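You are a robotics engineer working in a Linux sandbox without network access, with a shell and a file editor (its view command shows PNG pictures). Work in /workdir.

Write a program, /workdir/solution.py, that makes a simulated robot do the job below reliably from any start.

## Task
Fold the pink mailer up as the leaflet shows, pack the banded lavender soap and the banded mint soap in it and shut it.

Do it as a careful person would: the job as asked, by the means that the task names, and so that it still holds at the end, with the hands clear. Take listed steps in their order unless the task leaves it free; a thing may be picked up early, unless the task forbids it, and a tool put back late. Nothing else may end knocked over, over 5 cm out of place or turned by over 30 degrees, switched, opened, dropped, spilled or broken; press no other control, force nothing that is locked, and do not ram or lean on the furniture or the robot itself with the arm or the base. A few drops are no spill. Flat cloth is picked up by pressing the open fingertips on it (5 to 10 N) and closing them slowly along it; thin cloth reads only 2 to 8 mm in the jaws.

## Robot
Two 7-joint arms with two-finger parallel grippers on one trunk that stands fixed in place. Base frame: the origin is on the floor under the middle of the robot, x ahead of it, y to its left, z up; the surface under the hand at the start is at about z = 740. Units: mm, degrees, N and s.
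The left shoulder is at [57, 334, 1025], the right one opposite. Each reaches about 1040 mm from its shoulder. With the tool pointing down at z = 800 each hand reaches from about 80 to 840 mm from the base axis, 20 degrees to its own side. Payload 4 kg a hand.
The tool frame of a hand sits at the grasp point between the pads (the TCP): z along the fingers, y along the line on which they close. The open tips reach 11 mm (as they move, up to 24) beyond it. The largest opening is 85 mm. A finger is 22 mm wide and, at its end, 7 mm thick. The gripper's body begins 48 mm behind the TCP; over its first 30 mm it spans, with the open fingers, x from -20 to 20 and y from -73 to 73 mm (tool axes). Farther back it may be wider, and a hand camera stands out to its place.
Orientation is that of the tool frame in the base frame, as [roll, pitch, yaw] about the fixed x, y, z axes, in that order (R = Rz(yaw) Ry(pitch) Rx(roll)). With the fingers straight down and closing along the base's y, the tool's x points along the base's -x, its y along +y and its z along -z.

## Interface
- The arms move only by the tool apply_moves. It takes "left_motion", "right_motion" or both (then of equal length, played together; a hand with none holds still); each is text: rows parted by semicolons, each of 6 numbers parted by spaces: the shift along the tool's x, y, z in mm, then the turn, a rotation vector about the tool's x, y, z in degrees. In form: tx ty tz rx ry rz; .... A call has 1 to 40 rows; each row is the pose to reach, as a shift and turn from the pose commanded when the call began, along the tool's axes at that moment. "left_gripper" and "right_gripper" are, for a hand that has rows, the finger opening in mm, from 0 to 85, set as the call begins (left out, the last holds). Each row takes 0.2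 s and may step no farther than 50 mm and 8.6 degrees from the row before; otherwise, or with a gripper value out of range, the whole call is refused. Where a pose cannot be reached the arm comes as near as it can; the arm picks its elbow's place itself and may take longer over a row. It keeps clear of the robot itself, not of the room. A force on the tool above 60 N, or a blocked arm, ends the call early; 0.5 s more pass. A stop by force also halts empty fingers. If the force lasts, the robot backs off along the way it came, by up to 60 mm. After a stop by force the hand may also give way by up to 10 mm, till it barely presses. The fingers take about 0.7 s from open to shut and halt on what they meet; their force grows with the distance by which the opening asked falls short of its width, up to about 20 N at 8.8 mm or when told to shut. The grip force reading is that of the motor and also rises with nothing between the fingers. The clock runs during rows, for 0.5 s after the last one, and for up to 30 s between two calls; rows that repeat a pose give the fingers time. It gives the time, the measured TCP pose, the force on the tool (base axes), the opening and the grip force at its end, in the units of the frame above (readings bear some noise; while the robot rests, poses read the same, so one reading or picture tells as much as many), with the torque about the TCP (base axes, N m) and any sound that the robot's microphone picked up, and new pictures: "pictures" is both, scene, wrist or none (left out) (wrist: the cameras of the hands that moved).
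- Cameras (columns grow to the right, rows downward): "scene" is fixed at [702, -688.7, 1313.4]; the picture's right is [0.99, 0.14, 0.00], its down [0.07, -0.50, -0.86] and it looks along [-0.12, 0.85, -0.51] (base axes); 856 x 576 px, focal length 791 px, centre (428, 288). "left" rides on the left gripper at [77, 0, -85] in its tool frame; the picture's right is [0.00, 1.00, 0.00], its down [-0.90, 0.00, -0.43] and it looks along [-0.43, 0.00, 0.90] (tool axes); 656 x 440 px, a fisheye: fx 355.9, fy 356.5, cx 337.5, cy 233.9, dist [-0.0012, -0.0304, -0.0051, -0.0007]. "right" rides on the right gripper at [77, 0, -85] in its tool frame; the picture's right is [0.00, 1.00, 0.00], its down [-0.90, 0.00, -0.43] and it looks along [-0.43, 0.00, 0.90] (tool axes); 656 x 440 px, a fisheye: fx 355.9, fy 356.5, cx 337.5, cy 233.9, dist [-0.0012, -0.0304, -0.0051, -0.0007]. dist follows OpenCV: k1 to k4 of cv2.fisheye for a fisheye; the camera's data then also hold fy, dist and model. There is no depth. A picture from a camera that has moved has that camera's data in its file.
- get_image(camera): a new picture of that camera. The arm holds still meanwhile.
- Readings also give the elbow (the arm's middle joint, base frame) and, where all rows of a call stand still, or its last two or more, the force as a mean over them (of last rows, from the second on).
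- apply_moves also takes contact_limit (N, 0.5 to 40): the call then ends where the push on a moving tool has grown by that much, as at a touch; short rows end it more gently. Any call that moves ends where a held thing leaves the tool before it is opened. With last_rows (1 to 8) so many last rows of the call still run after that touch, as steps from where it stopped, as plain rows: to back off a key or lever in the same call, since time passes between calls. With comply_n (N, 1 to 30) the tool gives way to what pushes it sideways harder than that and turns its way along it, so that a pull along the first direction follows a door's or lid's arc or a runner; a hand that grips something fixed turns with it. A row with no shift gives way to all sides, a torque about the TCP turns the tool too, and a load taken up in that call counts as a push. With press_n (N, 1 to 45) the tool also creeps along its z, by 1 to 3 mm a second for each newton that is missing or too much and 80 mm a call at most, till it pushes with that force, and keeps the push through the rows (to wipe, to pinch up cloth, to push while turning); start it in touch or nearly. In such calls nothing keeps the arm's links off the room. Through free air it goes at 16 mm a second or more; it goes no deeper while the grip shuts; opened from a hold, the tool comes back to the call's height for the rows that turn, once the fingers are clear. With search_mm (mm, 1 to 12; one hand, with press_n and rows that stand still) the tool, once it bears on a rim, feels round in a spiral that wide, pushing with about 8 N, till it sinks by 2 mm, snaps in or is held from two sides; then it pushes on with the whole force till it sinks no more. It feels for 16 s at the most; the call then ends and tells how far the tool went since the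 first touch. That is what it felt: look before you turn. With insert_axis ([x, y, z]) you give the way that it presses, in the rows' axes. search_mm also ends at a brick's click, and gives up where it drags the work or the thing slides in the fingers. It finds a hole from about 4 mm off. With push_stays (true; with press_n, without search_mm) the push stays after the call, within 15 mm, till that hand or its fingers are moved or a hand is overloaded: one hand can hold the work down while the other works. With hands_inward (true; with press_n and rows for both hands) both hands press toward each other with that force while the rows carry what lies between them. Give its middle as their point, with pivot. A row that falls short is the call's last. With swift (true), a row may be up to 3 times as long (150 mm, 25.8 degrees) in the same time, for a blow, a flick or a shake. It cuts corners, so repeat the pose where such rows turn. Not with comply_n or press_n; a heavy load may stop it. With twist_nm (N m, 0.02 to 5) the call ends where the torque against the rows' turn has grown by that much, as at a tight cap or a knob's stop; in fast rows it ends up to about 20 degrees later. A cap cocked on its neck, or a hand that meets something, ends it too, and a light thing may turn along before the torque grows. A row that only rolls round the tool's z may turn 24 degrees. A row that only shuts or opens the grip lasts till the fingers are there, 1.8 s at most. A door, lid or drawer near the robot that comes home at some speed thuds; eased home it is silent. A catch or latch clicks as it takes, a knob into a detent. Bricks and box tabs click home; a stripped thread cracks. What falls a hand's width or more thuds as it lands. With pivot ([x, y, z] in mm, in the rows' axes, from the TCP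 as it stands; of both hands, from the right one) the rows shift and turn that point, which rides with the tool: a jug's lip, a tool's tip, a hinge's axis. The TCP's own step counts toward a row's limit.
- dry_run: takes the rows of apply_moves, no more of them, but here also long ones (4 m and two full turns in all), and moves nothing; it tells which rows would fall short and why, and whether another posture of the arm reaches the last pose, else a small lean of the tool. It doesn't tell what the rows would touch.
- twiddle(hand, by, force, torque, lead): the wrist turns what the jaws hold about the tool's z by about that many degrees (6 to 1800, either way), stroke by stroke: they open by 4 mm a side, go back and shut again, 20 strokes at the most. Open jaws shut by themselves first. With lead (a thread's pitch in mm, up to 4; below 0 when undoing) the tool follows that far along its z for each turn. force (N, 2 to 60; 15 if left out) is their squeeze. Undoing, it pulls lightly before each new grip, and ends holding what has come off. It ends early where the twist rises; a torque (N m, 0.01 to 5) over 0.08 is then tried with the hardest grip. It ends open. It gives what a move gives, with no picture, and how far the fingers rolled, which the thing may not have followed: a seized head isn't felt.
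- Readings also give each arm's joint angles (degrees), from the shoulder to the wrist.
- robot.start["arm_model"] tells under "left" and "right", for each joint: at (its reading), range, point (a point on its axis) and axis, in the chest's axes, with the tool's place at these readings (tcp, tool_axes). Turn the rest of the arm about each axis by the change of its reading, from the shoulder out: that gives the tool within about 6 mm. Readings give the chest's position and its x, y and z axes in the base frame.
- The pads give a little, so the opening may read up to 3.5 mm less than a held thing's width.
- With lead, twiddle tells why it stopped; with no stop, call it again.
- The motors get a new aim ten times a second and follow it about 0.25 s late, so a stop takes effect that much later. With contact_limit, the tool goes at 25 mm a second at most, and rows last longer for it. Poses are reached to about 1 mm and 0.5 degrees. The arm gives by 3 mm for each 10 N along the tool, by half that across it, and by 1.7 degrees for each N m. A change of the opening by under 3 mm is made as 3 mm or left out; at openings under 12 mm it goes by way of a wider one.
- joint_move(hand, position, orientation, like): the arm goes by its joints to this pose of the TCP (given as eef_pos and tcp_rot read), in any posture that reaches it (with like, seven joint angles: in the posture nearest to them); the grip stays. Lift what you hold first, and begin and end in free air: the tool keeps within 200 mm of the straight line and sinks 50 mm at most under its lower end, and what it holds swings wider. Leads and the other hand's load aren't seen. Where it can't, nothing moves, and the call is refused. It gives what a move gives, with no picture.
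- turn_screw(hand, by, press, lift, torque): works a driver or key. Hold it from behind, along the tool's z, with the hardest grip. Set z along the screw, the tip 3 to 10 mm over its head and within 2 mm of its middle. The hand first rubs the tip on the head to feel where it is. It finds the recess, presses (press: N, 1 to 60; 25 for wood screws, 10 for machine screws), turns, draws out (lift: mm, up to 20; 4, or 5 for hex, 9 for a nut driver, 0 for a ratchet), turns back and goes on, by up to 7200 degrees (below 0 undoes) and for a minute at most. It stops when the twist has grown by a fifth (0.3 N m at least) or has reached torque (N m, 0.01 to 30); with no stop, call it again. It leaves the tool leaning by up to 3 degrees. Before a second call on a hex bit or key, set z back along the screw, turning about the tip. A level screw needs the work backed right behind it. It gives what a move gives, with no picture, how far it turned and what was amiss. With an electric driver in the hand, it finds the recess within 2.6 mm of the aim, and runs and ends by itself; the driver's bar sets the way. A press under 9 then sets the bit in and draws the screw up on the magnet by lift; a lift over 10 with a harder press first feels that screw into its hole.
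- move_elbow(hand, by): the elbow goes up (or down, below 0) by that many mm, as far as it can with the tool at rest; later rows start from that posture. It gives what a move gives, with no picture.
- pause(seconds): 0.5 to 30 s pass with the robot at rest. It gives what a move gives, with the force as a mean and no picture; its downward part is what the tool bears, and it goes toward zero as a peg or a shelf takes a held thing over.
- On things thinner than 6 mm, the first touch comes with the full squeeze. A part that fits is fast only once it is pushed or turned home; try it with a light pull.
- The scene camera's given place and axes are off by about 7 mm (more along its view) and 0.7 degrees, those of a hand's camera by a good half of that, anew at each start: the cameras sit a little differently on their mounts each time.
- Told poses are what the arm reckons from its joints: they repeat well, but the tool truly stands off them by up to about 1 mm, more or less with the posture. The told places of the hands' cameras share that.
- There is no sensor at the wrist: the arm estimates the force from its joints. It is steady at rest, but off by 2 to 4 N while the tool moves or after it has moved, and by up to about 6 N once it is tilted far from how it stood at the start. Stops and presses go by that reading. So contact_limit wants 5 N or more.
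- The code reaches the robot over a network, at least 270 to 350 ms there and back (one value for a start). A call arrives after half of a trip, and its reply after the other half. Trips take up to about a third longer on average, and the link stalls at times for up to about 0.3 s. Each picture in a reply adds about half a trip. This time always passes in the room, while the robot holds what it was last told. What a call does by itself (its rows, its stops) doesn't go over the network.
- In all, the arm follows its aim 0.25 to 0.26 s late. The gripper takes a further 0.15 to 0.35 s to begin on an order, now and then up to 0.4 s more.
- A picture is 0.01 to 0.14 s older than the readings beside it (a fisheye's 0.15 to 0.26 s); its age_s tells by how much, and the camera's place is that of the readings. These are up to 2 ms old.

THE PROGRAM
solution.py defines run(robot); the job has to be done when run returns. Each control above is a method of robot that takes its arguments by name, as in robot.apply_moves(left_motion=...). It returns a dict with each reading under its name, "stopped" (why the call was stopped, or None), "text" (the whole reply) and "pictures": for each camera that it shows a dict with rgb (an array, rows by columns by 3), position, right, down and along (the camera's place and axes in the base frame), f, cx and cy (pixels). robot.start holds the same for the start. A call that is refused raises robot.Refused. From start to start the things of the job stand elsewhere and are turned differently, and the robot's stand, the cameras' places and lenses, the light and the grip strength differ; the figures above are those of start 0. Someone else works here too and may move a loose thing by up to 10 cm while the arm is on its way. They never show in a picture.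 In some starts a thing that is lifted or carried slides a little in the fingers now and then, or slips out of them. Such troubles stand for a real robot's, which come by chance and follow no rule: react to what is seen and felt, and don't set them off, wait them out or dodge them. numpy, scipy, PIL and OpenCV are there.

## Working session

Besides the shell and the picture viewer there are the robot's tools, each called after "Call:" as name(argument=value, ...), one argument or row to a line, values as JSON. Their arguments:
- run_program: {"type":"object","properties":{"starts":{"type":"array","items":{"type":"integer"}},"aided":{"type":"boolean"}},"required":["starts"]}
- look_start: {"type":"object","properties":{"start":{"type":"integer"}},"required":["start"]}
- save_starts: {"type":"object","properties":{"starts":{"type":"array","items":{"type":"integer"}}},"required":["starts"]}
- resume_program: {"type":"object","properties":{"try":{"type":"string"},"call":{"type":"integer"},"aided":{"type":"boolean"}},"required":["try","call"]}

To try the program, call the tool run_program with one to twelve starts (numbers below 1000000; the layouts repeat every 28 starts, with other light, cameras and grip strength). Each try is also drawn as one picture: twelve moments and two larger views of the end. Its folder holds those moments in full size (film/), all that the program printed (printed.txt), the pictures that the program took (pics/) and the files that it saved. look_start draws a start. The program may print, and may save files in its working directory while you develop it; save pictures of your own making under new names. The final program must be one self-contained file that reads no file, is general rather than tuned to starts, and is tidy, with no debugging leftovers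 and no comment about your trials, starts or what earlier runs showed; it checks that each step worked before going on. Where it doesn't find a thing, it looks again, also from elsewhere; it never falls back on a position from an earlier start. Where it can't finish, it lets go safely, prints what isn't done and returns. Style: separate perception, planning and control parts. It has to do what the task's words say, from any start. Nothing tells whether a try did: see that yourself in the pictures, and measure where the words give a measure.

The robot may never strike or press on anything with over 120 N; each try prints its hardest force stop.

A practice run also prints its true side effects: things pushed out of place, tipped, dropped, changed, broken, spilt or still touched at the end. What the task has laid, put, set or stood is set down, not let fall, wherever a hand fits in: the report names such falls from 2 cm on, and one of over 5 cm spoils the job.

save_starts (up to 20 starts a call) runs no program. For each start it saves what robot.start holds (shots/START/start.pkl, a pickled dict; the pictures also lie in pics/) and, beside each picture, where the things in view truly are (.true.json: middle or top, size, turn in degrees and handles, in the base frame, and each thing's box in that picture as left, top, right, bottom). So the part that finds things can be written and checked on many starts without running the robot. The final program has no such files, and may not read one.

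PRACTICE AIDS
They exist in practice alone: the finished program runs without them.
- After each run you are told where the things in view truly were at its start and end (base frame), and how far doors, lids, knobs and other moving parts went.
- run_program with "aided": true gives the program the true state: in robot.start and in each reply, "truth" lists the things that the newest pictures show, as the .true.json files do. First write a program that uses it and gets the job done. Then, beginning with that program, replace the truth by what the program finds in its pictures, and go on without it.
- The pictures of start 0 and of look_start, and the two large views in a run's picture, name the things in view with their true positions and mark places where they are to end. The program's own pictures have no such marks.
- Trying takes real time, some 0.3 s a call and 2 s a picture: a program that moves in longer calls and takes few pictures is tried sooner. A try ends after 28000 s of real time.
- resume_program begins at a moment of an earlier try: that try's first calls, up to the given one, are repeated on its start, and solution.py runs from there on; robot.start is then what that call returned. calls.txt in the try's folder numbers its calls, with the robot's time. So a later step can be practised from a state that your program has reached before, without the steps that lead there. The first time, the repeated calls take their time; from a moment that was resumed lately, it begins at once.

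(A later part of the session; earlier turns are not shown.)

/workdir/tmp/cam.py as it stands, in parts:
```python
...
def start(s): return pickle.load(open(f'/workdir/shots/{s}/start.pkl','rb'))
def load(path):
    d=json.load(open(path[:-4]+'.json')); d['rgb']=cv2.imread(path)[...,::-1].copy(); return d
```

```bash
cd /workdir && cat src/60_control.py src/65_pilot.py src/70_job.py
```

```text
# ========================================================================================= control


class Trouble(Exception):
    """A step didn't go as it should."""


class Hands:
    """Moves the hands through absolute poses and keeps the robot's last readings."""

    def __init__(self, robot):
        self.robot, self.reading = robot, robot.start
        self.commanded = {hand: self.measured(hand) for hand in HANDS}
        self.aim = dict(self.commanded)
        self.width = {hand: round(self.reading[hand + '_grip_width']) for hand in HANDS}
        self.heard = ''

    def measured(self, hand):
        return pose(self.reading[hand + '_eef_pos'], rot('xyz', self.reading[hand + '_tcp_rot']))

    def joints(self, hand):
        return np.array(self.reading[hand + '_joint angles'])

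    def opening(self, hand):
        return self.reading[hand + '_grip_width']

    def give(self, hand):
        """How far the hand is pushed off its aim."""
        return self.measured(hand)[:3, 3] - self.aim[hand][:3, 3]

    def call(self, control, **arguments):
        try:
            self.reading = getattr(self.robot, control)(**arguments)
        except self.robot.Refused as refusal:
            raise Trouble(f'the robot refused a move: {refusal}') from refusal
        self.heard += self.reading.get('heard') or ''
        if self.reading['stopped']:
            self.commanded = {hand: self.measured(hand) for hand in HANDS}
        return self.reading['stopped']

    def move(self, hand, poses, width=None, settle=0, step=40, carrying=False):
        """Takes a hand through poses in the base frame, while the other keeps its place and its push."""
        rows = subdivide(self.aim[hand], poses, step, 8) + poses[-1:] * settle
        interruptions = 0
        while rows:
            rows = subdivide(self.commanded[hand], rows[:1], 45, 8) + rows[1:]
            batch, rows = rows[:40], rows[40:]
            arguments = {hand + '_motion': self.rows_text(hand, batch)}
            if width not in (None, self.width[hand]):
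                arguments[hand + '_gripper'] = self.width[hand] = width
            other = OTHER[hand]
            if self.commanded[other] is not self.aim[other]:
                arguments[other + '_motion'] = self.rows_text(other, [self.aim[other]] * len(batch))
            self.commanded.update({hand: batch[-1], other: self.aim[other]})
            stopped = self.call('apply_moves', **arguments)
            self.aim[hand] = self.commanded[hand]
            if 'out of reach' in self.reading['text']:
                self.aim[hand] = self.commanded[hand] = self.measured(hand)
                raise Trouble(f'the {hand} hand fell short of a pose')
            if stopped:
                interruptions += 1
                if carrying or 'left the tool' not in stopped or interruptions > 3:
                    self.aim = dict(self.commanded)
                    raise Trouble(stopped)
                rows = batch[int(stopped.split('row ')[1].split()[0]) - 1:] + rows

    def rows_text(self, hand, poses):
        changes = [inverse(self.commanded[hand]) @ p for p in poses]
        return '; '.join(' '.join(f'{v:.3f}' for v in (*c[:3, 3], *to_rotvec(c[:3, :3]))) for c in changes)

    def play(self, hand, moves, frame, carrying=False):
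        for move in moves:
            self.move(hand, [frame @ p for p in move.poses], move.width, move.settle, move.step, carrying)
            if move.holds and not move.holds[0] <= self.opening(hand) <= move.holds[1]:
                raise Trouble(f'the {hand} jaws stopped at {self.opening(hand):.0f} mm')
            if move.push:
                missing = move.push / STIFFNESS - self.give(hand)[2]
                if missing > 6:
                    raise Trouble(f'the {hand} hand found nothing to press on')
                if missing > 1.5:
                    self.move(hand, [raised(self.aim[hand], -missing)])
            if move.dwell:
                self.call('pause', seconds=move.dwell)

    def lower(self, hand, goal):
        """Goes down to a pose, or till what the hand carries touches; gives the height that is left."""
        for _ in range(2):
            rows = subdivide(self.commanded[hand], [goal], 5, 8)
            self.commanded[hand] = goal
            stopped = self.call('apply_moves', contact_limit=8, **{hand + '_motion': self.rows_text(hand, rows)})
            self.aim[hand] = self.commanded[hand]
            left = self.measured(hand)[2, 3] - goal[2, 3]
            if not stopped or left < 5:
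                break
        return left

    def swing(self, hand, goal, joints):
        """Goes by the joints, through free air, to a pose in a given posture."""
        self.aim[hand] = self.commanded[hand] = goal
        stopped = self.call('joint_move', hand=hand, position=goal[:3, 3].tolist(), like=joints.tolist(),
                            orientation=roll_pitch_yaw(goal[:3, :3]))
        if stopped:
            self.aim = dict(self.commanded)
            raise Trouble(stopped)

    def picture(self, camera):
        return self.robot.get_image(camera=camera)['pictures'][camera]



class Pilot:
    """Takes the hands from one piece of work to the next, and keeps track of the mailer and the soaps."""

    def __init__(self, robot):
        self.start, self.hands = robot.start, Hands(robot)
        self.cameras = {name: Camera(name) for name in ('scene',) + HANDS}
        self.planner = Planner(robot.start, Room())
        self.mailer = Mailer((500, 0, -90))
        self.soaps = {}  # places of the soaps that lie on the table
        self.grasp = self.grasp_place = None

    def view(self, camera):
        return View(self.hands.picture(camera), self.cameras[camera])

    def holds(self, hand):
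        return self.grasp is not None and self.grasp.hand == hand

    def travel(self, hand, poses, carrying=False, make_room=True):
        """Brings a hand over the first of some poses, in a posture that suits them all."""
        hands, other = self.hands, OTHER[hand]

        def plan():
            return self.planner.route(hand, hands.joints(hand), hands.aim[hand], poses, hands.joints(other),
                                      self.holds(other), self.mailer)

        route = plan()
        if route.score < 12 and make_room and not self.holds(other) and self.rest(other, make_room=False):
            route = plan()
        if route.score < -25:
            raise Trouble(f'the {hand} arm has no free way')
        if route.rise[2, 3] > hands.aim[hand][2, 3] + 1:
            hands.move(hand, [route.rise], step=45, carrying=carrying)
        for goal, joints in route.swings:
            hands.swing(hand, goal, joints)

    def rest(self, hand, make_room=True):
        """Takes a hand out of the way; tells whether it had to move."""
        goal = self.planner.resting_pose(hand, self.mailer.place)
        moves = np.linalg.norm(goal[:3, 3] - self.hands.aim[hand][:3, 3]) > 60
        if moves:
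            self.travel(hand, [goal], make_room=make_room)
        return moves

    def perform(self, stroke, frame, then=()):
        self.travel(stroke.hand, [frame @ p for p in poses_of(stroke.moves)] + list(then))
        self.hands.play(stroke.hand, stroke.moves, frame)

    def take(self, grasp, then=()):
        self.perform(grasp, self.mailer.frame, then)
        self.grasp, self.grasp_place = grasp, self.mailer.place

    def release(self):
        grasp, self.grasp = self.grasp, None
        if grasp:
            self.hands.play(grasp.hand, grasp.release, on_table(*self.grasp_place))

    def view_from_above(self, hand, target, camera, height=340):
        other = OTHER[hand]
        others = self.planner.arms[other].balls(self.hands.joints(other)) if self.holds(other) else None
        self.travel(hand, [self.planner.look_pose(hand, target, camera, height, others)])
        if self.hands.width[hand] < 60:
            self.hands.move(hand, [self.hands.aim[hand]], 85)
        return self.view(hand)

    def look(self, hand, camera=-90, crease=None):
        """Brings the mailer's place and angles, and the soaps' places, up to date; gives the hand's view."""
        for turn in (0, 90, -90):
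            middle = self.mailer.locate(EDGE_PANELS, EDGE_POINTS).mean(0) * (0, 0.7, 0) + (20 * SIDE[hand], 0, 0)
            views = [self.view_from_above(hand, apply(self.mailer.frame, middle)[:2], self.mailer.place[2] + camera + turn),
                     self.view('scene')]
            mailer = find_mailer(views, self.mailer, self.mailer.spread(), crease)
            if mailer:
                self.mailer = mailer
                for name, place in self.soaps.items():
                    seen = locate_soap(views, name, self.planner.room, place)
                    self.soaps[name] = place if seen is None else seen
                return views[0]
        raise Trouble("the mailer doesn't look as it should")

    def survey(self):
        """Finds the blank, then views it from all round to calibrate the cameras and to map the table."""
        cameras = list(self.cameras.values())
        views = [View(picture, self.cameras[name]) for name, picture in self.start['pictures'].items()]
        for hand in HANDS:
            self.hands.move(hand, [raised(self.hands.aim[hand], TABLE_Z + 370 - self.hands.aim[hand][2, 3])], step=45)
        for hand, y in (('left', 250), ('right', -250), ('left', 550), ('right', -550)):
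            blank = find_blank(views, cameras)
            if blank:
                self.mailer = blank
                views = self.view_all_round()
                blank = find_blank(views, cameras)
                if blank and all(EdgeMatch(view, blank, 3).misses < 40 for view in views):
                    self.mailer = blank
                    self.planner.room = Room(views, blank)
                    found = {name: locate_soap(views, name, self.planner.room) for name in SOAPS}
                    self.soaps = {name: place for name, place in found.items() if place is not None}
                    return
            for camera in cameras:
                camera.error = np.zeros(6)
            views = [self.view_from_above(hand, np.array([500, y]), 0, 380), self.view('scene')]
        raise Trouble("the flat mailer wasn't found")

    def view_all_round(self):
        middle = apply(self.mailer.frame, (0, 60, 0))[:2]
        ahead, views = bearing(middle), []
        self.rest('right')
        for hand in HANDS:
            for distance, way, camera in ((0, 0, 180), (170, 0, 0), (150, 90, 90)):
                way = ahead - SIDE[hand] * way
                target = middle + distance * np.array([cos(way), sin(way)])
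                views.append(self.view_from_above(hand, target, ahead - SIDE[hand] * camera, 380))
            self.rest(hand)
        return views + [self.view('scene')]

    def search_soap(self, name):
        """Looks for a soap where it was last seen, and then all round the mailer."""
        last = self.soaps.pop(name, None)
        middle = self.mailer.place[:2]
        targets = [] if last is None else [last[:2]]
        for target in targets + [middle + shift for shift in ((0, 230), (0, -230), (220, 0))]:
            hand = min(HANDS, key=lambda hand: np.linalg.norm(target - self.planner.arms[hand].shoulder[:2]))
            views = [self.view_from_above(hand, target, bearing(target), 360), self.view('scene')]
            place = locate_soap(views, name, self.planner.room)
            if place is not None:
                self.soaps[name] = place
                return
        raise Trouble(f"the {name} soap wasn't found")

    def come_free(self):
        """After a trouble: opens the jaws a little and draws the hands back the way that they point."""
        for hand in HANDS:
            now = self.hands.measured(hand)
            if not self.holds(hand) and now[2, 3] < TABLE_Z + 250:
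                self.hands.move(hand, [self.hands.aim[hand]], min(85, round(self.hands.opening(hand)) + 12), settle=2)
                self.hands.move(hand, [backed(now, 80)], step=20)
        self.release()


# ========================================================================================= the job


class Job(Pilot):
    TRIES = 4

    def __init__(self, robot):
        super().__init__(robot)
        self.recipe, self.sites = Recipe(), None
        self.packed = {}   # where each packed soap lies in the box
        self.carried = None

    def tasks(self):
        walls, lid = self.recipe.walls, self.recipe.lid
        yield 'finding the things', self.begin
        for i, step in enumerate(walls):
            yield f'folding the {step.crease}', partial(self.fold, step, walls[i:] + lid)
        for name in SOAPS:
            yield f'packing the {name} soap', partial(self.pack, name)
        for i, step in enumerate(lid):
            yield f'folding the {step.crease}', partial(self.fold, step, lid[i:], len(lid) - i)
        yield 'taking the hands away', self.stand_back

    def run(self):
        tasks = list(self.tasks())
        for done, (name, task) in enumerate(tasks):
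            if not self.persist(name, task):
                self.persist('taking the hands away', self.stand_back)
                print('Not done:', ', '.join(dict.fromkeys(name for name, _ in tasks[done:-1])))
                return
        print('The mailer is folded, packed and shut.')

    def persist(self, name, task):
        for attempt in range(self.TRIES):
            try:
                if attempt:
                    self.put_down_safely()
                    self.come_free()
                task(again=attempt > 0)
                return True
            except Trouble as trouble:
                print(f'Trouble in {name}: {trouble}')
        return False

    def begin(self, again):
        self.survey()
        self.sites = Sites(self.planner)
        for name in set(SOAPS) - set(self.soaps):
            self.search_soap(name)

    def stand_back(self, again):
        self.put_down_safely()
        self.release()
        for hand in HANDS:
            self.rest(hand)

    # ------------------------------------------------------------------------------------- folding

    def fold(self, step, ahead, together=1, again=False):
        if again:
            self.check(step, step.ways[0][1].hand)
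            if step.is_done(self.mailer):
                return
        for _ in range(4):
            self.find_room(ahead, together)
            place = self.mailer.place
            grasp, stroke = way = self.sites.best_way(step, self.mailer, list(self.soaps.values()), self.grasp)
            self.clear_away(spread_over([place], low_parts(way)))
            if grasp is None or grasp is not self.grasp or distance_between(self.grasp_place, place) > 4:
                self.release()
                if grasp:
                    self.take(grasp)
                self.look(stroke.hand)
            if distance_between(self.mailer.place, place) <= 4:
                break
        else:
            raise Trouble("the mailer doesn't stay where it is")
        self.perform(stroke, self.mailer.frame)
        self.mailer = step.result(self.mailer)
        self.check(step, stroke.hand)
        if not step.is_done(self.mailer):
            raise Trouble(f'it stands at {self.mailer[step.crease]:.0f} degrees')

    def check(self, step, hand):
        self.look(hand, step.camera, step.crease)

    def find_room(self, steps, together):
        """Slides the mailer, if need be, to where the arms can do the next steps."""
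        for _ in range(5):
            path = self.sites.next_place(self.mailer, steps, list(self.soaps.values()), together)
            if len(path) == 1:
                return
            grasps = self.recipe.pinches if self.mailer['front wall'] > 65 else self.recipe.presses
            grasp, path = self.sites.grasp_to_slide(grasps, path)
            swept = spread_over(path[1:], lying_parts(self.mailer))
            self.clear_away(np.hstack([swept.reshape(1, -1, 4), spread_over(path[:1], grasp.low)]), margin=4)
            self.release()
            poses = [on_table(*place) @ grasp.grip for place in path]
            self.take(grasp, poses)
            self.look(OTHER[grasp.hand])
            if distance_between(self.mailer.place, path[0]) < 10:
                self.rest(OTHER[grasp.hand], make_room=False)
                self.slide(grasp, poses, path[-1])
                self.look(OTHER[grasp.hand])
        raise Trouble('no place was reached at which the arms have room')

    def slide(self, grasp, poses, goal):
        pressing = inverse(on_table(*self.grasp_place)) @ self.hands.aim[grasp.hand]
        try:
            self.hands.move(grasp.hand, poses + [on_table(*goal) @ pressing], step=16)
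        finally:
            self.grasp_place = place_of(self.hands.aim[grasp.hand] @ inverse(pressing))
            self.mailer = self.mailer.at(self.grasp_place)

    # ------------------------------------------------------------------------------------- the soaps

    def clear_away(self, balls, margin=8):
        for name in list(self.soaps):
            if soaps_met([self.soaps[name]], balls, margin).any():
                self.release()
                self.set_aside(name, self.pick_up(name, self.recipe.fetching_grips), balls[0])

    def pack(self, name, again):
        if again:
            self.look_into_box(HANDS[0])
        while name not in self.packed:
            self.find_room(self.recipe.lid, len(self.recipe.lid))
            self.release()
            if again or name not in self.soaps:
                self.search_soap(name)
            halves = [half for half in SIDE if all(np.sign(x) != SIDE[half] for x, _ in self.packed.values())] or list(SIDE)
            if self.sites.pick(self.soaps[name], self.recipe.packing_grips, self.mailer, halves).score < 5:
                self.set_aside(name, self.pick_up(name, self.recipe.fetching_grips), np.zeros((0, 4)))
            pick = self.pick_up(name, self.recipe.packing_grips, halves)
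            self.put_down(pick, pick.grip.in_box(pick.half, self.mailer.frame), pick.grip.size + 8)
            self.look_into_box(pick.hand)
            if name not in self.packed:
                raise Trouble("it doesn't show in the box")

    def look_into_box(self, hand):
        view = self.look(hand)
        for name in SOAPS:
            spot = soap_in_box(view, name, self.mailer)
            if spot is not None:
                self.packed[name] = spot
                self.soaps.pop(name, None)

    def pick_up(self, name, grips, halves=()):
        """Goes over a soap, looks at it once more from there and takes it."""
        for _ in range(4):
            expected = self.soaps[name]
            pick = self.sites.pick(expected, grips, self.mailer, halves)
            if pick.score < 0:
                raise Trouble(f'the {name} soap is out of reach')
            hand, grip = pick.hand, pick.grip
            frame = grip.frame(expected, pick.turn)
            self.travel(hand, [frame @ p for p in poses_of(grip.hover + grip.take)])
            self.hands.play(hand, grip.hover, frame)
            seen = locate_soap([self.view(hand)], name, self.planner.room, expected)
            if seen is None:
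                self.search_soap(name)
                continue
            self.soaps[name] = seen = np.r_[seen[:2], expected[2] + wrap(seen[2] - expected[2], 180)]
            if distance_between(seen, expected) < 14:
                self.hands.play(hand, grip.take[:2], grip.frame(seen, pick.turn))
                self.carried, pick.name = pick, name
                self.hands.play(hand, grip.take[2:], grip.frame(seen, pick.turn), carrying=True)
                return pick
        raise Trouble(f"the {name} soap doesn't stay where it is")

    def set_aside(self, name, pick, balls):
        """Sets the soap that a hand carries down within easy reach, clear of the mailer and of some balls."""
        balls = np.vstack([balls, spread_over([self.mailer.place], lying_parts(self.mailer))[0]])
        others = [place for other, place in self.soaps.items() if other != name]
        frame = self.sites.spot_aside(pick, self.soaps[name], self.mailer, balls, others)
        if frame is None:
            raise Trouble(f'there is no free spot for the {name} soap')
        self.put_down(pick, frame @ pick.grip.grip, min(85, pick.grip.size + 24))
        self.soaps[name] = place_of(frame) - (0, 0, 90 * (pick.grip.size != SOAP[1]))

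    def put_down(self, pick, laid, opening):
        hands, hand = self.hands, pick.hand
        self.travel(hand, [raised(laid, 85), laid], carrying=True)
        hands.move(hand, [raised(laid, 85)], carrying=True)
        self.check_grip()
        if hands.lower(hand, raised(laid, -2)) > SOAP[2] + 9:
            hands.move(hand, [raised(laid, 85)], carrying=True)
            raise Trouble('the soap met something on its way down')
        self.check_grip()
        self.carried = None
        hands.move(hand, [hands.aim[hand]], opening, settle=3)
        hands.move(hand, [backed(hands.aim[hand], 100)], step=25)

    def check_grip(self):
        if self.hands.opening(self.carried.hand) < SOAP[2] - 5:
            self.carried = None
            raise Trouble('the soap slipped out')

    def put_down_safely(self):
        """After a trouble: a soap that is still in the jaws goes back to the table."""
        pick = self.carried
        if pick and self.hands.opening(pick.hand) > SOAP[2] - 5:
            self.set_aside(pick.name, pick, np.zeros((0, 4)))
        self.carried = None


def run(robot):
    Job(robot).run()
```

```bash
cd /workdir && cat dev/sim.py && cat tmp/lib.py tmp/t2.py tmp/t3.py tmp/ed.py && cat tmp/survey_main.py && nproc && free -g
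```

```text
"""My own rough replica of card, hands and arm kinematics, with the robot's interface."""
import numpy as np, mujoco, pickle, cv2, sys
from scipy.spatial.transform import Rotation as Rot
sys.path.insert(0,'/workdir/dev')
from kin import Kin
def reach(w):
    y=37-(85-w)/2; return 11+np.sqrt(57.5**2-y*y)-44
def rect(x0,x1,y0,y1): return [(x0,y0),(x1,y0),(x1,y1),(x0,y1)]
def panels():
    P=[('',None,None,None,rect(-88,88,-54,54),0),('front wall','',(0,-54),(-1,0),rect(-85,85,-118.5,-54),220),('back wall','',(0,54),(1,0),rect(-85,85,54,119),220),
       ('lid','back wall',(0,119),(1,0),rect(-77,77,119,223.5),200),
       ('tuck flap','lid',(0,223.5),(1,0),[(-71.5,223.5),(71.5,223.5),(71.5,262),(66,276),(51.5,282),(-51.5,282),(-66,276),(-71.5,262)],143)]
    for s,n in((1,'right '),(-1,'left ')):
        m=lambda L,t=1:[(s*x,t*y) for x,y in L]
        ear=[(85,57.8),(131,57.8),(135,60),(135,100),(110,114.5),(85,117)]
        P+=[(n+'outer wall','',(88*s,0),(0,-s),m(rect(88,153.2,-54.5,54.5)),108),(n+'wall top',n+'outer wall',(153.2*s,0),(0,-s),m(rect(153.2,160.1,-53,53)),104),
            (n+'inner wall',n+'wall top',(160.1*s,0),(0,-s),m([(160.1,-51),(222,-48.5),(222,48.5),(160.1,51)]),102),
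            (n+'front ear','front wall',(85*s,-86.8),(0,-s),m(ear,-1),60),(n+'back ear','back wall',(85*s,86.8),(0,-s),m(ear),60),
            (n+'lid wing','lid',(77*s,170),(0,-s),m([(77,121),(97,127),(114,137),(126,151),(132,167),(132,198),(77,217.5)]),80)]
    return P
def f3(v,k=1e-3): return ' '.join('%.6f'%(x*k) for x in v)
def build(M,soaps):
    P=panels(); asset=''
    def body(name,org):
        nonlocal asset
        n,par,piv,ax,poly,L=next(p for p in P if p[0]==name); o=np.array(piv or (0,0),float); q=np.array(poly,float)-o
        asset+='<mesh name="m%s" vertex="%s"/>'%(n,' '.join(f3((x,y,z)) for x,y in q for z in(-1.5,1.5)))
        g='<geom name="c:%s" type="mesh" mesh="m%s" density="170" class="card"/>'%(n,n)
        if len(poly)==4 and poly[0][1]==poly[1][1]: g='<geom name="c:%s" type="box" pos="%s" size="%s" density="170" class="card"/>'%(n,f3([*q.mean(0),0]),f3([*np.ptp(q,axis=0)/2,1.5]))
        kids=''.join(body(p[0],o) for p in P if p[1]==name)
        if par is None: return '<body name="b" pos="%s" quat="%s"><freejoint/>%s%s</body>'%(f3(M[:3,3]+(0,0,1.5)),f3(Rot.from_matrix(M[:3,:3]).as_quat(scalar_first=True),1),g,kids)
        return '<body name="b%s" pos="%s"><joint name="%s" axis="%s" range="-60 170" armature="2e-5" damping="%g" solreflimit="0.004 1"/>%s%s</body>'%(n,f3([*(o-org),0]),n,f3([*ax,0],1),2e-5*L,g,kids)
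    card=body('',None); hands=''
    for h in('left','right'):
        def box(n,x0,x1,y0,y1,z0,z1): return '<geom name="%s:%s" type="box" pos="%s" size="%s" class="hand"/>'%(h,n,f3(((x0+x1)/2,(y0+y1)/2,(z0+z1)/2)),f3((abs(x1-x0)/2,abs(y1-y0)/2,abs(z1-z0)/2)))
        def cyl(n,r,z0,z1): return '<geom name="%s:%s" type="cylinder" pos="%s" size="%s" class="hand"/>'%(h,n,f3((0,0,(z0+z1)/2)),f3((r,abs(z1-z0)/2)))
        fing=''
        for s in(1,-1):
            asset+='<mesh name="l%s%d" vertex="%s"/>'%(h,s,' '.join(f3((x,s*y,z)) for x in(-14,14) for y,z in((4,-38),(20,-38),(31,-48),(46,-72),(30,-72),(4,-50))))
            fing+='<body name="%s%d"><joint name="%s%d" type="slide" axis="0 %d 0" range="0 0.045" solreflimit="0.004 1" damping="60" armature="0.3"/><inertial pos="0 0 0" mass="0.05" diaginertia="1e-5 1e-5 1e-5"/>%s<geom name="%s:link%d" type="mesh" mesh="l%s%d" class="hand"/></body>'%(h,s,h,s,s,box('pad%d'%s,-11,11,0,s*7.5,-38,0),h,s,h,s)
        asset+='<mesh name="k%s" vertex="%s"/>'%(h,' '.join(f3((x,s*y,z)) for x in(-19,19) for s in(1,-1) for y,z in((45,-48),(64,-60),(64,-78),(40,-90))))
        hands+='<body name="%s" gravcomp="1"><freejoint name="%s"/><inertial pos="0 0 0" mass="2" diaginertia="0.02 0.02 0.02"/>%s<geom name="%s:knuckles" type="mesh" mesh="k%s" class="hand"/>%s</body>'%(h,h,fing,h,h,
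            cyl('base',38,-90,-165)+cyl('wrist',44,-165,-330)+box('camera',66,99,-14,14,-84,-118)+box('stalk',30,70,-6,6,-105,-130)+box('module',30,82,-46,46,-140,-168)+box('plug',-53,-35,-18,18,-85,-128))
    sp=''.join('<body name="s%s" pos="%s" euler="0 0 %f"><freejoint/><geom name="s:%s" type="box" size="0.039 0.025 0.0095" mass="0.07" class="card"/></body>'%(n,f3(c),y,n) for n,c,y in soaps)
    return '''<mujoco><option timestep="0.001" integrator="implicitfast" cone="elliptic" impratio="5" noslip_iterations="4"><flag multiccd="enable"/></option>
<default><geom solref="0.003 1" solimp="0.98 0.999 0.0005"/><default class="card"><geom friction="0.4"/></default><default class="hand"><geom friction="0.55" mass="0"/></default></default>
<asset>%s</asset><worldbody><geom name="table" type="plane" pos="0 0 0.74" size="3 3 1" friction="0.4"/>%s%s%s</worldbody>
<contact><exclude body1="left1" body2="left-1"/><exclude body1="right1" body2="right-1"/></contact></mujoco>'''%(asset,card,hands,sp)
def pose(p,R):
    T=np.eye(4); T[:3,:3]=R; T[:3,3]=p; return T
def segdist(a,b,c,d):
    t=np.linspace(0,1,12)[:,None]; return np.linalg.norm((a+(b-a)*t)[:,None]-(c+(d-c)*t)[None],axis=2).min()
class Refused(Exception): pass
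class Sim:
    Refused=Refused
    def __init__(s,x,y,yaw,start=22,soaps=(),physics=True,stiff=1.0,bias=None,preset={}):
        S=pickle.load(open('/workdir/shots/%d/start.pkl'%start,'rb')); s.physics=physics; s.stiff=stiff
        s.m=m=mujoco.MjModel.from_xml_string(build(pose((x,y,740),Rot.from_euler('z',yaw,degrees=True).as_matrix()),soaps)); s.d=mujoco.MjData(m)
        s.P=[p for p in panels() if p[1] is not None]; s.qa=np.array([m.joint(p[0]).qposadr[0] for p in s.P]); s.da=np.array([m.joint(p[0]).dofadr[0] for p in s.P]); s.len=np.array([p[5] for p in s.P]); s.top=np.zeros(len(s.P))
        s.H=('left','right'); s.K={h:Kin(S,h) for h in s.H}; s.q={h:np.array(S[h+'_joint angles']) for h in s.H}; s.cmd={h:s.K[h].fk(s.q[h])[0] for h in s.H}
        s.w={h:85. for h in s.H}; s.aim=dict(s.w); s.F={h:np.zeros(3) for h in s.H}; s.soaps=soaps; s.seen={}; s.worst={}; s.calls=0; s.t=0; s.latched=set(); s.bias=bias or {h:np.zeros(3) for h in s.H}
        for i,p in enumerate(s.P):
            v=preset.get(''.join(w[0] for w in p[0].split()).upper())
            if v: s.top[i]=v; s.d.qpos[s.qa[i]]=np.radians(min(90,.53*v-7+.0006*v*v) if 'top' not in p[0] and 'inner' not in p[0] and 'outer' not in p[0] else 90)
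        for h in s.H:
            s.put(h)
            for k in(1,-1): s.d.joint(h+str(k)).qpos=0.0425
        s.run(s.cmd,0.1); s.start=s.reply(); s.start.update({k:S[k] for k in('arm_model','chest axes','chest position')})
    def put(s,h):
        j=s.d.joint(h); j.qpos[:3]=(s.cmd[h][:3,3]+s.bias[h])/1000; j.qpos[3:]=Rot.from_matrix(s.cmd[h][:3,:3]).as_quat(scalar_first=True); j.qvel[:]=0
    def warn(s,key,val,txt):
        if key not in s.seen or val>s.seen[key][0]: s.seen[key]=(val,txt)
    def arms(s,G):
        pts={}
        for h in s.H:
            K=s.K[h]; q=s.q[h]
            for i in range(6):
                T,P,J=K.jac(q); e=np.r_[G[h][:3,3]-T[:3,3],Rot.from_matrix(G[h][:3,:3]@T[:3,:3].T).as_rotvec()*300]
                if np.linalg.norm(e)<0.1: break
                q=q+np.degrees(J.T@np.linalg.solve(J@J.T+25*np.eye(6),e))
            s.q[h]=q; pts[h]=P; mg=np.minimum(q-K.lo,K.hi-q); j=mg.argmin()
            if mg[j]<8: s.warn((h,'lim',j),-mg[j],'%s j%d=%.0f'%(h,j+1,q[j]))
            sg=np.hypot(q[5],.4*(q[4]%180-90))
            if sg<12: s.warn((h,'sing'),-sg,'%s sing=%.0f'%(h,sg))
            if np.linalg.norm(e)>1: s.warn((h,'reach'),np.linalg.norm(e),'%s short %.0f'%(h,np.linalg.norm(e)))
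            dp=min(segdist(P[a],P[b],np.array([0,0,700.]),np.array([0,0,1900.])) for a,b in((1,3),(3,5),(5,6)))
            if dp<115: s.warn((h,'pole'),-dp,'%s pole %.0f'%(h,dp))
        for h in s.H: pts[h]=np.vstack([pts[h],G[h][:3,3]-150*G[h][:3,2]])
        L=((1,3),(3,5),(5,7)); da=min(segdist(pts['left'][a],pts['left'][b],pts['right'][c],pts['right'][d]) for a,b in L for c,d in L)
        if da<105: s.warn('arms',-da,'arms %.0f'%da)
    def run(s,G,dur):
        m,d=s.m,s.d; n=int(dur/0.004) ; A=dict(s.cmd); s.t+=dur
        for t in(.5,1): s.arms({h:pose(A[h][:3,3]*(1-t)+G[h][:3,3]*t,A[h][:3,:3]@Rot.from_rotvec(Rot.from_matrix(A[h][:3,:3].T@G[h][:3,:3]).as_rotvec()*t).as_matrix()) for h in s.H})
        s.cmd=dict(G)
        if not s.physics:
            for h in s.H: s.put(h); s.w[h]=s.aim[h]
            mujoco.mj_forward(m,d); return
        Q={h:Rot.from_matrix(A[h][:3,:3])*Rot.from_rotvec(Rot.from_matrix(A[h][:3,:3].T@G[h][:3,:3]).as_rotvec()*np.arange(1,n+1)[:,None]/n) for h in s.H}; Q={h:Q[h].as_quat(scalar_first=True) for h in s.H}
        J={h:m.joint(h) for h in s.H}; e=np.zeros(3)
        for h in s.H:
            a=J[h].dofadr[0]; m.dof_damping[a:a+3]=90; m.dof_damping[a+3:a+6]=1.2
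        for i in range(n):
            t=(i+1)/n
            for h in s.H:
                qa,a=J[h].qposadr[0],J[h].dofadr[0]; R=d.xmat[J[h].bodyid[0]].reshape(3,3)
                dp=(A[h][:3,3]*(1-t)+G[h][:3,3]*t+s.bias[h])/1000-d.qpos[qa:qa+3]; F=1600*dp+1200*R[:,2]*(R[:,2]@dp)
                mujoco.mju_subQuat(e,Q[h][i],d.qpos[qa+3:qa+7]); d.qfrc_applied[a:a+3]=F+(0,0,0.98); d.qfrc_applied[a+3:a+6]=34*e; s.F[h]=-F
                s.w[h]+=np.clip(s.aim[h]-(8.8 if s.aim[h]==0 else 0)-s.w[h],-.5,.5); f1,f2=d.joint(h+'1'),d.joint(h+'-1'); w=(f1.qpos[0]+f2.qpos[0])*1000
                g=np.clip((max(s.w[h],-8.8)-w)*2.3,-20,20); c=(f2.qpos[0]-f1.qpos[0])*8000
                f1.qfrc_applied[0]=g+c; f2.qfrc_applied[0]=g-c
                for k in('1','-1'): m.body(h+k).pos[2]=reach(np.clip(w,0,85))/1000
            th=np.degrees(d.qpos[s.qa]); s.top=np.maximum(s.top,th); rest=np.maximum(0,.53*s.top-7+.0006*s.top**2); top=np.maximum(s.top,13)
            k=s.stiff*s.len*1e-3*np.minimum(top/15,1)*(1+top/500)/(top-rest)
            m.jnt_stiffness[m.dof_jntid[s.da]]=np.degrees(k); m.qpos_spring[s.qa]=np.radians(rest)
            s.latch(th)
            mujoco.mj_step(m,d,4)
            if i%12==0: s.contacts()
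    def latch(s,th):
        a={p[0]:t for p,t in zip(s.P,th)}
        for n in('left ','right '):
            if n not in s.latched and a[n+'outer wall']>80 and a[n+'wall top']+a[n+'inner wall']>174: s.latched.add(n)
            if n in s.latched:
                for i,p in enumerate(s.P):
                    if p[0] in(n+'outer wall',n+'wall top',n+'inner wall'): s.m.qpos_spring[s.qa[i]]=np.pi/2; s.m.jnt_stiffness[s.m.dof_jntid[s.da[i]]]=8
        if len(s.latched)==2:
            for i,p in enumerate(s.P):
                if p[0] in('front wall','back wall'): s.m.qpos_spring[s.qa[i]]=np.radians(getattr(s,'bw',89)); s.m.jnt_stiffness[s.m.dof_jntid[s.da[i]]]=6
    def contacts(s,show=False):
        m,d=s.m,s.d; f=np.zeros(6); tot={}
        for i in range(d.ncon):
            c=d.contact[i]; a,b=sorted((m.geom(c.geom1).name,m.geom(c.geom2).name)); mujoco.mj_contactForce(m,d,i,f); tot[a,b]=tot.get((a,b),0)+f[0]
        for (a,b),v in tot.items():
            hand=[x for x in(a,b) if x.startswith(s.H)]
            if show and v>0.2 and not(b=='table' and not hand): print('      %s | %s %.1f'%(a,b,v))
            if v>0.2 and hand and(len(hand)==2 or 'pad' not in hand[0] or v>40): s.warn((a,b),v,'%s|%s %.1fN'%(a,b,v))
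    def gaps(s):
        m,d=s.m,s.d
        G={h:[g for g in range(m.ngeom) if m.geom(g).name.startswith(h)] for h in s.H}
        v,a,b=min((mujoco.mj_geomDistance(m,d,a,b,0.03,None),a,b) for a in G['left'] for b in G['right'])
        if v<0.01: s.warn('gap',-v,'gap %s|%s %.0f'%(m.geom(a).name,m.geom(b).name,v*1000))
    def reply(s):
        d=s.d; o={'time_s':s.t,'stopped':None,'text':'time_s','pictures':{}}; mujoco.mj_forward(s.m,d)
        for h in s.H:
            b=d.body(h); o.update({h+'_eef_pos':b.xpos*1000-s.bias[h],h+'_tcp_rot':Rot.from_matrix(b.xmat.reshape(3,3)).as_euler('xyz',degrees=True),h+'_force':s.F[h],h+'_joint angles':s.q[h].copy(),
                h+'_grip_width':(d.joint(h+'1').qpos[0]+d.joint(h+'-1').qpos[0])*1000})
        def thing(n,b):
            R=b.xmat.reshape(3,3); return {'name':n,'centre':b.xpos*1000,'yaw':np.degrees(np.arctan2(R[1,0],R[0,0])),'tilt':np.degrees(np.arccos(min(1,R[2,2])))}
        o['truth']=[thing('pink mailer',d.body('b'))]+[{'name':'pink mailer '+p[0],'now':np.degrees(d.qpos[a]),'pivot':d.body('b'+p[0]).xpos*1000} for p,a in zip(s.P,s.qa)]+[thing(n,d.body('s'+n)) for n,_,_ in s.soaps]
        if s.seen: print('    ! [%d]'%s.calls,'; '.join(t for v,t in s.seen.values())); s.seen={}
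        return o
    def apply_moves(s,**kw):
        s.calls+=1; rows={}
        for h in s.H:
            if kw.get(h+'_motion'):
                v=np.array([r.split() for r in kw[h+'_motion'].split(';')],float); rows[h]=[s.cmd[h]@pose(r[:3],Rot.from_rotvec(r[3:],degrees=True).as_matrix()) for r in v]
            if kw.get(h+'_gripper') is not None: s.aim[h]=kw[h+'_gripper']
        for i in range(len(next(iter(rows.values())))): s.run({h:rows[h][i] if h in rows else s.cmd[h] for h in s.H},0.2); s.gaps()
        s.run(s.cmd,0.5 if s.aim==s.w else 0.8); return s.reply()
    def joint_move(s,hand,position,orientation,like):
        s.calls+=1; old=s.cmd[hand]; s.cmd[hand]=pose(position,Rot.from_euler('xyz',orientation,degrees=True).as_matrix()); s.carry(old,s.cmd[hand]); s.q[hand]=np.array(like); s.put(hand); s.run(s.cmd,0.1); s.gaps(); return s.reply()
    def carry(s,A,B):
        for n,_,_ in s.soaps:
            b=s.d.body('s'+n)
            if np.linalg.norm(b.xpos*1000-A[:3,3])<35:
                T=B@np.linalg.inv(A)@pose(b.xpos*1000,b.xmat.reshape(3,3)); a=s.m.jnt_qposadr[s.m.body('s'+n).jntadr[0]]
                s.d.qpos[a:a+3]=T[:3,3]/1000; s.d.qpos[a+3:a+7]=Rot.from_matrix(T[:3,:3]).as_quat(scalar_first=True)
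    def pause(s,seconds): s.calls+=1; s.run(s.cmd,0.2); s.t+=seconds; return s.reply()
    def get_image(s,camera): s.calls+=1; return s.reply()
    def draw(s,views=((200,30),(-90,0),(180,0),(-90,90)),k=1.25,size=(380,330),c=None):
        """orthographic views (azimuth of the viewer and elevation, mailer frame)"""
        m,d=s.m,s.d; b=d.body('b'); yaw=np.arctan2(b.xmat[3],b.xmat[0]); out=[]
        from scipy.spatial import ConvexHull
        for az,el in getattr(s,"views",None) or views:
            a,e=np.radians(az)+yaw,np.radians(el); v=np.array([np.cos(a)*np.cos(e),np.sin(a)*np.cos(e),np.sin(e)]); r=np.array([-np.sin(a),np.cos(a),0]); u=np.cross(v,r)
            im=np.full((size[1],size[0],3),235,np.uint8); zb=np.full(im.shape[:2],-1e9); o=b.xpos*1000+b.xmat.reshape(3,3)@np.array(c or(0,0,70))
            for g in range(1,m.ngeom):
                z=m.geom_size[g]; t=m.geom_type[g]; n=m.geom(g).name
                if t==7: i=m.geom_dataid[g]; V=m.mesh_vert[m.mesh_vertadr[i]:][:m.mesh_vertnum[i]]
                elif t==6: V=np.array([(x,y,w) for x in(-1,1) for y in(-1,1) for w in(-1,1)])*z
                else: V=np.array([(z[0]*np.cos(p),z[0]*np.sin(p),w*z[1]) for p in np.arange(12)*np.pi/6 for w in(-1,1)])
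                V=((V@d.geom_xmat[g].reshape(3,3).T+d.geom_xpos[g])*1000-o)@np.array([r,-u,v]).T*k+(size[0]/2,size[1]/2,0)
                col=np.array((170,150,245) if n[0]=='c' else (90,200,90) if n[0]=='s' else (200,130,80) if n[0]=='l' else (120,120,120))*(1.0 if 'ear' not in n and 'wing' not in n and 'pad' not in n else .75)
                H=ConvexHull(V,qhull_options='QJ')
                for tri,eq in zip(H.simplices,H.equations):
                    if eq[2]<0.02: continue
                    mk=np.zeros(im.shape[:2],np.uint8); cv2.fillConvexPoly(mk,np.round(V[tri,:2]*16).astype(np.int32),1,8,4); yy,xx=np.nonzero(mk)
                    zz=np.minimum(-(eq[0]*xx+eq[1]*yy+eq[3])/eq[2],V[tri,2].max()); ok=zz>zb[yy,xx]; zb[yy[ok],xx[ok]]=zz[ok]; im[yy[ok],xx[ok]]=col*(0.62+0.38*(eq[:3]@(0.4,-0.5,0.77)))
            out.append(im)
        return np.hstack(out)
import sys,glob,time,pickle,json,os
sys.path.insert(0,'/workdir/tmp'); from cam import truth,start,load
for f in sorted(glob.glob('/workdir/src/*.py')): exec(compile(open(f).read(),f,'exec'))
np.set_printoptions(precision=1,suppress=True,linewidth=200)
exec(open('/workdir/tmp/lib.py').read())
def surveyed(s):
    f=sorted(glob.glob('/workdir/runs/*_start%d/survey.pkl'%s))[-1]; pics,truths,S=pickle.load(open(f,'rb'))
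    T={t['name']:t for L in truths for t in L}; C={c:Camera(c) for c in('scene','left','right')}; V=[View(p,C[c]) for c,p in pics]
    t=T['pink mailer']; tp=np.array([*t['centre'][:2],t['yaw']])
    m,h,mi=fit_mailer(V,Mailer(tp+(4,-3,1)),np.r_[1e-3,np.full(16,1.)],list(C.values()))
    return S,T,C,V,m,tp,pics
def room_picture(R,m,T,k=3):
    h=R.heights; im=cv2.applyColorMap(np.clip(h/300*255,0,255).astype(np.uint8),cv2.COLORMAP_JET); im[h==0]=(60,60,60); im[(h==0)&(R.table>0)]=(150,190,150); im[h>900]=0
    im=cv2.resize(im[::-1,::-1][:, 30:-30],None,fx=k,fy=k,interpolation=cv2.INTER_NEAREST)
    px=lambda P:np.round(np.c_[(995-np.asarray(P)[:,1])/10*k,(1295-np.asarray(P)[:,0])/10*k]).astype(np.int32)
    def outline(m,col):
        P=apply(m.frame,m.locate(EDGE_PANELS,EDGE_POINTS))
        for i in range(17): cv2.polylines(im,[px(P[EDGE_PANELS==i])],True,col,1)
    outline(m,(200,100,255))
    for n,t in T.items():
        if not n.startswith('pink'): cv2.polylines(im,[px(apply(on_table(*t['centre'][:2],t['yaw']),np.array([(1,1,0),(1,-1,0),(-1,-1,0),(-1,1,0)])*t['size']/2))],True,(255,255,255),1)
    return im,px,outline
if __name__=='__main__':
    out=[]
    for s in map(int,sys.argv[1:]):
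        S,T,C,V,m,tp,pics=surveyed(s); t=time.time(); R=Room(V,m); print(s,m.place-tp,'room %.1f s'%(time.time()-t),[np.round(c.error,1) for c in C.values()],[tuple(np.round(View(p,Camera(c)).camera.cast*100)) for c,p in pics][:0])
        print('  casts',' '.join('%d,%d'%tuple(View(p,Camera(c)).camera.cast*100) for c,p in pics))
        im=room_picture(R,m,T)[0]; tiles=[cv2.resize(p['rgb'][...,::-1],(290,195)) for c,p in pics[:6]]
        out.append(np.hstack([np.vstack([np.hstack(tiles[:3]),np.hstack(tiles[3:])]),im]))
    cv2.imwrite('/workdir/tmp/a.png',np.vstack(out))
exec(open('/workdir/tmp/t2.py').read().split("if __name__")[0])
def setup(s):
    if glob.glob('/workdir/runs/*_start%d/survey.pkl'%s): S,T,C,V,m,tp,_=surveyed(s)
    else:
        S=start(s); T=truth(s); C={c:Camera(c) for c in S['pictures']}; V=[View(p,C[c]) for c,p in S['pictures'].items()]
        t=T['pink mailer']; m=Mailer([*t['centre'][:2],t['yaw']]); m,_,_=fit_mailer(V,m,np.r_[1e-3,np.full(16,1.)],list(C.values()))
    soaps=[np.array([*T['banded %s soap'%n]['centre'][:2],T['banded %s soap'%n]['yaw']-90]) for n in SOAPS]
    return S,T,Room(V,m),m,soaps
if __name__=='__main__':
  t=time.time(); K=Recipe(); print('recipe %.1f'%(time.time()-t)); out=[]
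  pin=Step('base',[[(g,None)] for g in K.pinches.values()],0,0)
  for s in map(int,sys.argv[1:]):
    S,T,R,m,soaps=setup(s); P=Planner(S,R); Z=Sites(P); im,px,outline=room_picture(R,m,T,2); t=time.time()
    here=Z.step_scores(K.walls+[pin],m.place[None],soaps,np.array([-99]))
    path,sc=Z.choose(m,K.walls+[pin],soaps); o='%2d %s here %.0f -> %s %.0f'%(s,m.place.round(),here[0][0],path[-1].round(),sc)
    if len(path)>1:
        g,part,me=Z.grasp_to_slide(K.presses,path); o+=' [%s %d/%d %.0f sw%s]'%(g.hand[0],len(part),len(path),me,soaps_met(soaps,lying_part(m),path[1:],4).any(0)*1); m=m.at(path[-1]); outline(m,(0,0,255))
    o+=' m%s %.1fs'%(Z.step_scores(K.walls,m.place[None],soaps,np.array([-99]))[1][0]*1,time.time()-t); t=time.time()
    m=m.bent({'front wall':88,'back wall':78}); steps=K.flaps+[K.lid]+K.box
    path,sc=Z.choose(m,steps,soaps); o+=' | %s %.0f'%(path[-1].round(),sc)
    if len(path)>1:
        g,part,me=Z.grasp_to_slide(list(K.pinches.values()),path); o+=' [%s %d/%d %.0f sw%s]'%(g.hand[0],len(part),len(path),me,soaps_met(soaps,lying_part(m),path[1:],4).any(0)*1); m=m.at(path[-1]); outline(m,(255,0,0))
    o+=' m%s %.1fs'%(Z.step_scores(steps,m.place[None],soaps,np.array([-99]))[1][0]*1,time.time()-t)
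    print(o,flush=True); out.append(cv2.putText(im[40:,40:-40].copy(),str(s),(2,14),0,.5,(0,255,255)))
  out+=[0*out[0]]*(-len(out)%5); cv2.imwrite('/workdir/tmp/a.png',np.vstack([np.hstack(out[i:i+5]) for i in range(0,len(out),5)]))
def sub(path,old,new,count=1):
    path='/workdir/'+path; s=open(path).read(); assert old in s,(path,old); open(path,'w').write(s.replace(old,new,count))
def cut(path,first,last,new):
    path='/workdir/'+path; s=open(path).read(); a=s.index(first); b=s.index(last,a) if last else len(s); open(path,'w').write(s[:a]+new+s[b:])

import time,pickle,os
np.set_printoptions(precision=1, suppress=True, linewidth=200)
def run(robot):
    h=Hands(robot); P=Planner(robot.start,Room()); C={c:Camera(c) for c in robot.start['pictures']}; T0=time.time(); truths=[]
    V=[View(p,C[c]) for c,p in robot.start['pictures'].items()]
    m=search_blank(V); m,hi,mi=fit_mailer(V,m,np.r_[1e-3,np.full(16,1.)],list(C.values()))
    for c in C.values(): c.error=np.zeros(6)
    def travel(hand,p):
        t=time.time(); c=time.process_time(); r=P.route(hand,h.joints(hand),h.aim[hand],[p],h.joints(OTHER[hand]),False,m); log.append('%.0f/%d/%.1f/%.1f'%(r.score,len(r.swings),time.time()-t,time.process_time()-c))
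        if r.rise[2,3]>h.aim[hand][2,3]+1: h.move(hand,[r.rise],step=45)
        for g,q in r.swings: h.swing(hand,g,q)
    def view(c):
        o=robot.get_image(camera=c); pics.append((c,o['pictures'][c])); truths.append(o.get('truth')); return View(o['pictures'][c],C[c])
    log=[]; pics=[]; V=[]
    for hand in HANDS: h.move(hand,[raised(h.aim[hand],TABLE_Z+370-h.aim[hand][2,3])],step=45)
    mid=apply(m.frame,(0,60,0))[:2]; u=bearing(mid)
    travel('right',P.resting_pose('right',m.place))
    for hand in HANDS:
        s=-SIDE[hand]
        for dist,way,cam in ((0,0,180),(170,0,0),(150,90,90)):
            travel(hand,P.look_pose(hand,mid+dist*np.array([cos(u+s*way),sin(u+s*way)]),u+s*cam,380)); V.append(view(hand))
        travel(hand,P.resting_pose(hand,m.place))
    V.append(view('scene'))
    pickle.dump((pics,truths,{k:v for k,v in robot.start.items() if k!='pictures'}),open('survey.pkl','wb'))
    f,hi,mi=fit_mailer(V,m,np.r_[1e-3,np.full(16,1.)],list(C.values()))
    t=[t for t in truths[-1] if t['name']=='pink mailer'][0]
    print(f.place-(*t['centre'][:2],t['yaw']),hi,mi,' '.join(log),'t %.0f real %.0f'%(h.reading['time_s'],time.time()-T0),os.cpu_count())
2
               total        used        free      shared  buff/cache   available
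Mem:               3           0           3           0           0           3
Swap:              0           0           0
```

```bash
cd /workdir && cat tmp/cam.py | head -40; ls runs | tail -20; ls runs/$(ls runs | tail -1); python - <<'E'
import pickle
S=pickle.load(open('/workdir/shots/22/start.pkl','rb'))
print(S.keys()); 
for c,p in S['pictures'].items(): print(c,{k:(v if k!='rgb' else v.shape) for k,v in p.items()})
E
grep -rn "heard\|click" runs/031*/printed.txt runs/034*/printed.txt | head
```

```text
import numpy as np, cv2, json, pickle
def project(cam,P):
    P=np.asarray(P,float)
    Rm=np.array([cam['right'],cam['down'],cam['along']])
    q=(P-np.array(cam['position']))@Rm.T
    if cam.get('model')=='fisheye':
        r=np.hypot(q[...,0],q[...,1]); th=np.arctan2(r,q[...,2]); k=cam['dist']
        td=th*(1+k[0]*th**2+k[1]*th**4+k[2]*th**6+k[3]*th**8); s=td/np.maximum(r,1e-9)
        uv=np.stack([cam['f']*q[...,0]*s+cam['cx'],cam['fy']*q[...,1]*s+cam['cy']],-1)
        uv[th>1.25]=-1000
        return uv
    uv=np.stack([cam['f']*q[...,0]/q[...,2]+cam['cx'],cam['f']*q[...,1]/q[...,2]+cam['cy']],-1)
    uv[q[...,2]<=0]=-1000
    return uv
def ortho(cam,P):
    uv=project(cam,P).astype(np.float32)
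    return cv2.remap(np.ascontiguousarray(cam['rgb']),uv[...,0],uv[...,1],cv2.INTER_LINEAR)
def truth(s):
    T={}
    for c in ['scene','left','right']:
        for t in json.load(open(f'/workdir/shots/{s}/pics/000_{c}.true.json'))['things']: T[t['name']]=t
    return T
def start(s): return pickle.load(open(f'/workdir/shots/{s}/start.pkl','rb'))
def load(path):
    d=json.load(open(path[:-4]+'.json')); d['rgb']=cv2.imread(path)[...,::-1].copy(); return d
025_start22
026_start22
027_start22
028_start22
029_start22
030_start22
031_start22
032_start22
033_start22
034_start22
036_start0
036_start24
037_start13
037_start19
037_start2
037_start20
037_start21
037_start26
037_start27
037_start9
calls.txt
film
film.png
pics
printed.txt
solution.py
survey.pkl
dict_keys(['stopped', 'text', 'time_s', 'left_eef_pos', 'left_tcp_rot', 'left_force', 'left_torque', 'left_grip_width', 'left_grasp_force', 'left_joint angles', 'left_elbow', 'right_eef_pos', 'right_tcp_rot', 'right_force', 'right_torque', 'right_grip_width', 'right_grasp_force', 'right_joint angles', 'right_elbow', 'chest position', 'chest axes', 'pictures', 'arm_model'])
scene {'position': array([  104.2, -1116.4,  1680.4]), 'right': array([ 0.9519, -0.3065,  0.    ]), 'down': array([-0.172 , -0.5342, -0.8277]), 'along': array([ 0.2537,  0.7878, -0.5612]), 'f': 791.3, 'cx': 428.0, 'cy': 288.0, 'age_s': 0.107, 'rgb': (576, 856, 3)}
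right {'position': array([ 258.4, -543.6, 1138.6]), 'right': array([-0.0078,  1.    , -0.0011]), 'down': array([0.9039, 0.0075, 0.4277]), 'along': array([ 0.4277,  0.0023, -0.904 ]), 'f': 355.9, 'cx': 337.5, 'cy': 233.9, 'fy': 356.5, 'dist': array([-0.0012, -0.0304, -0.0051, -0.0007]), 'model': 'fisheye', 'age_s': 0.225, 'rgb': (440, 656, 3)}
left {'position': array([ 392.8,  272.9, 1140.3]), 'right': array([0.    , 1.    , 0.0013]), 'down': array([ 9.029e-01, -6.000e-04,  4.298e-01]), 'along': array([ 0.4298,  0.0011, -0.9029]), 'f': 355.9, 'cx': 337.5, 'cy': 233.9, 'fy': 356.5, 'dist': array([-0.0012, -0.0304, -0.0051, -0.0007]), 'model': 'fisheye', 'age_s': 0.201, 'rgb': (440, 656, 3)}
runs/031_start22/printed.txt:10:  heard click, click
runs/031_start22/printed.txt:22:  heard click, click
```

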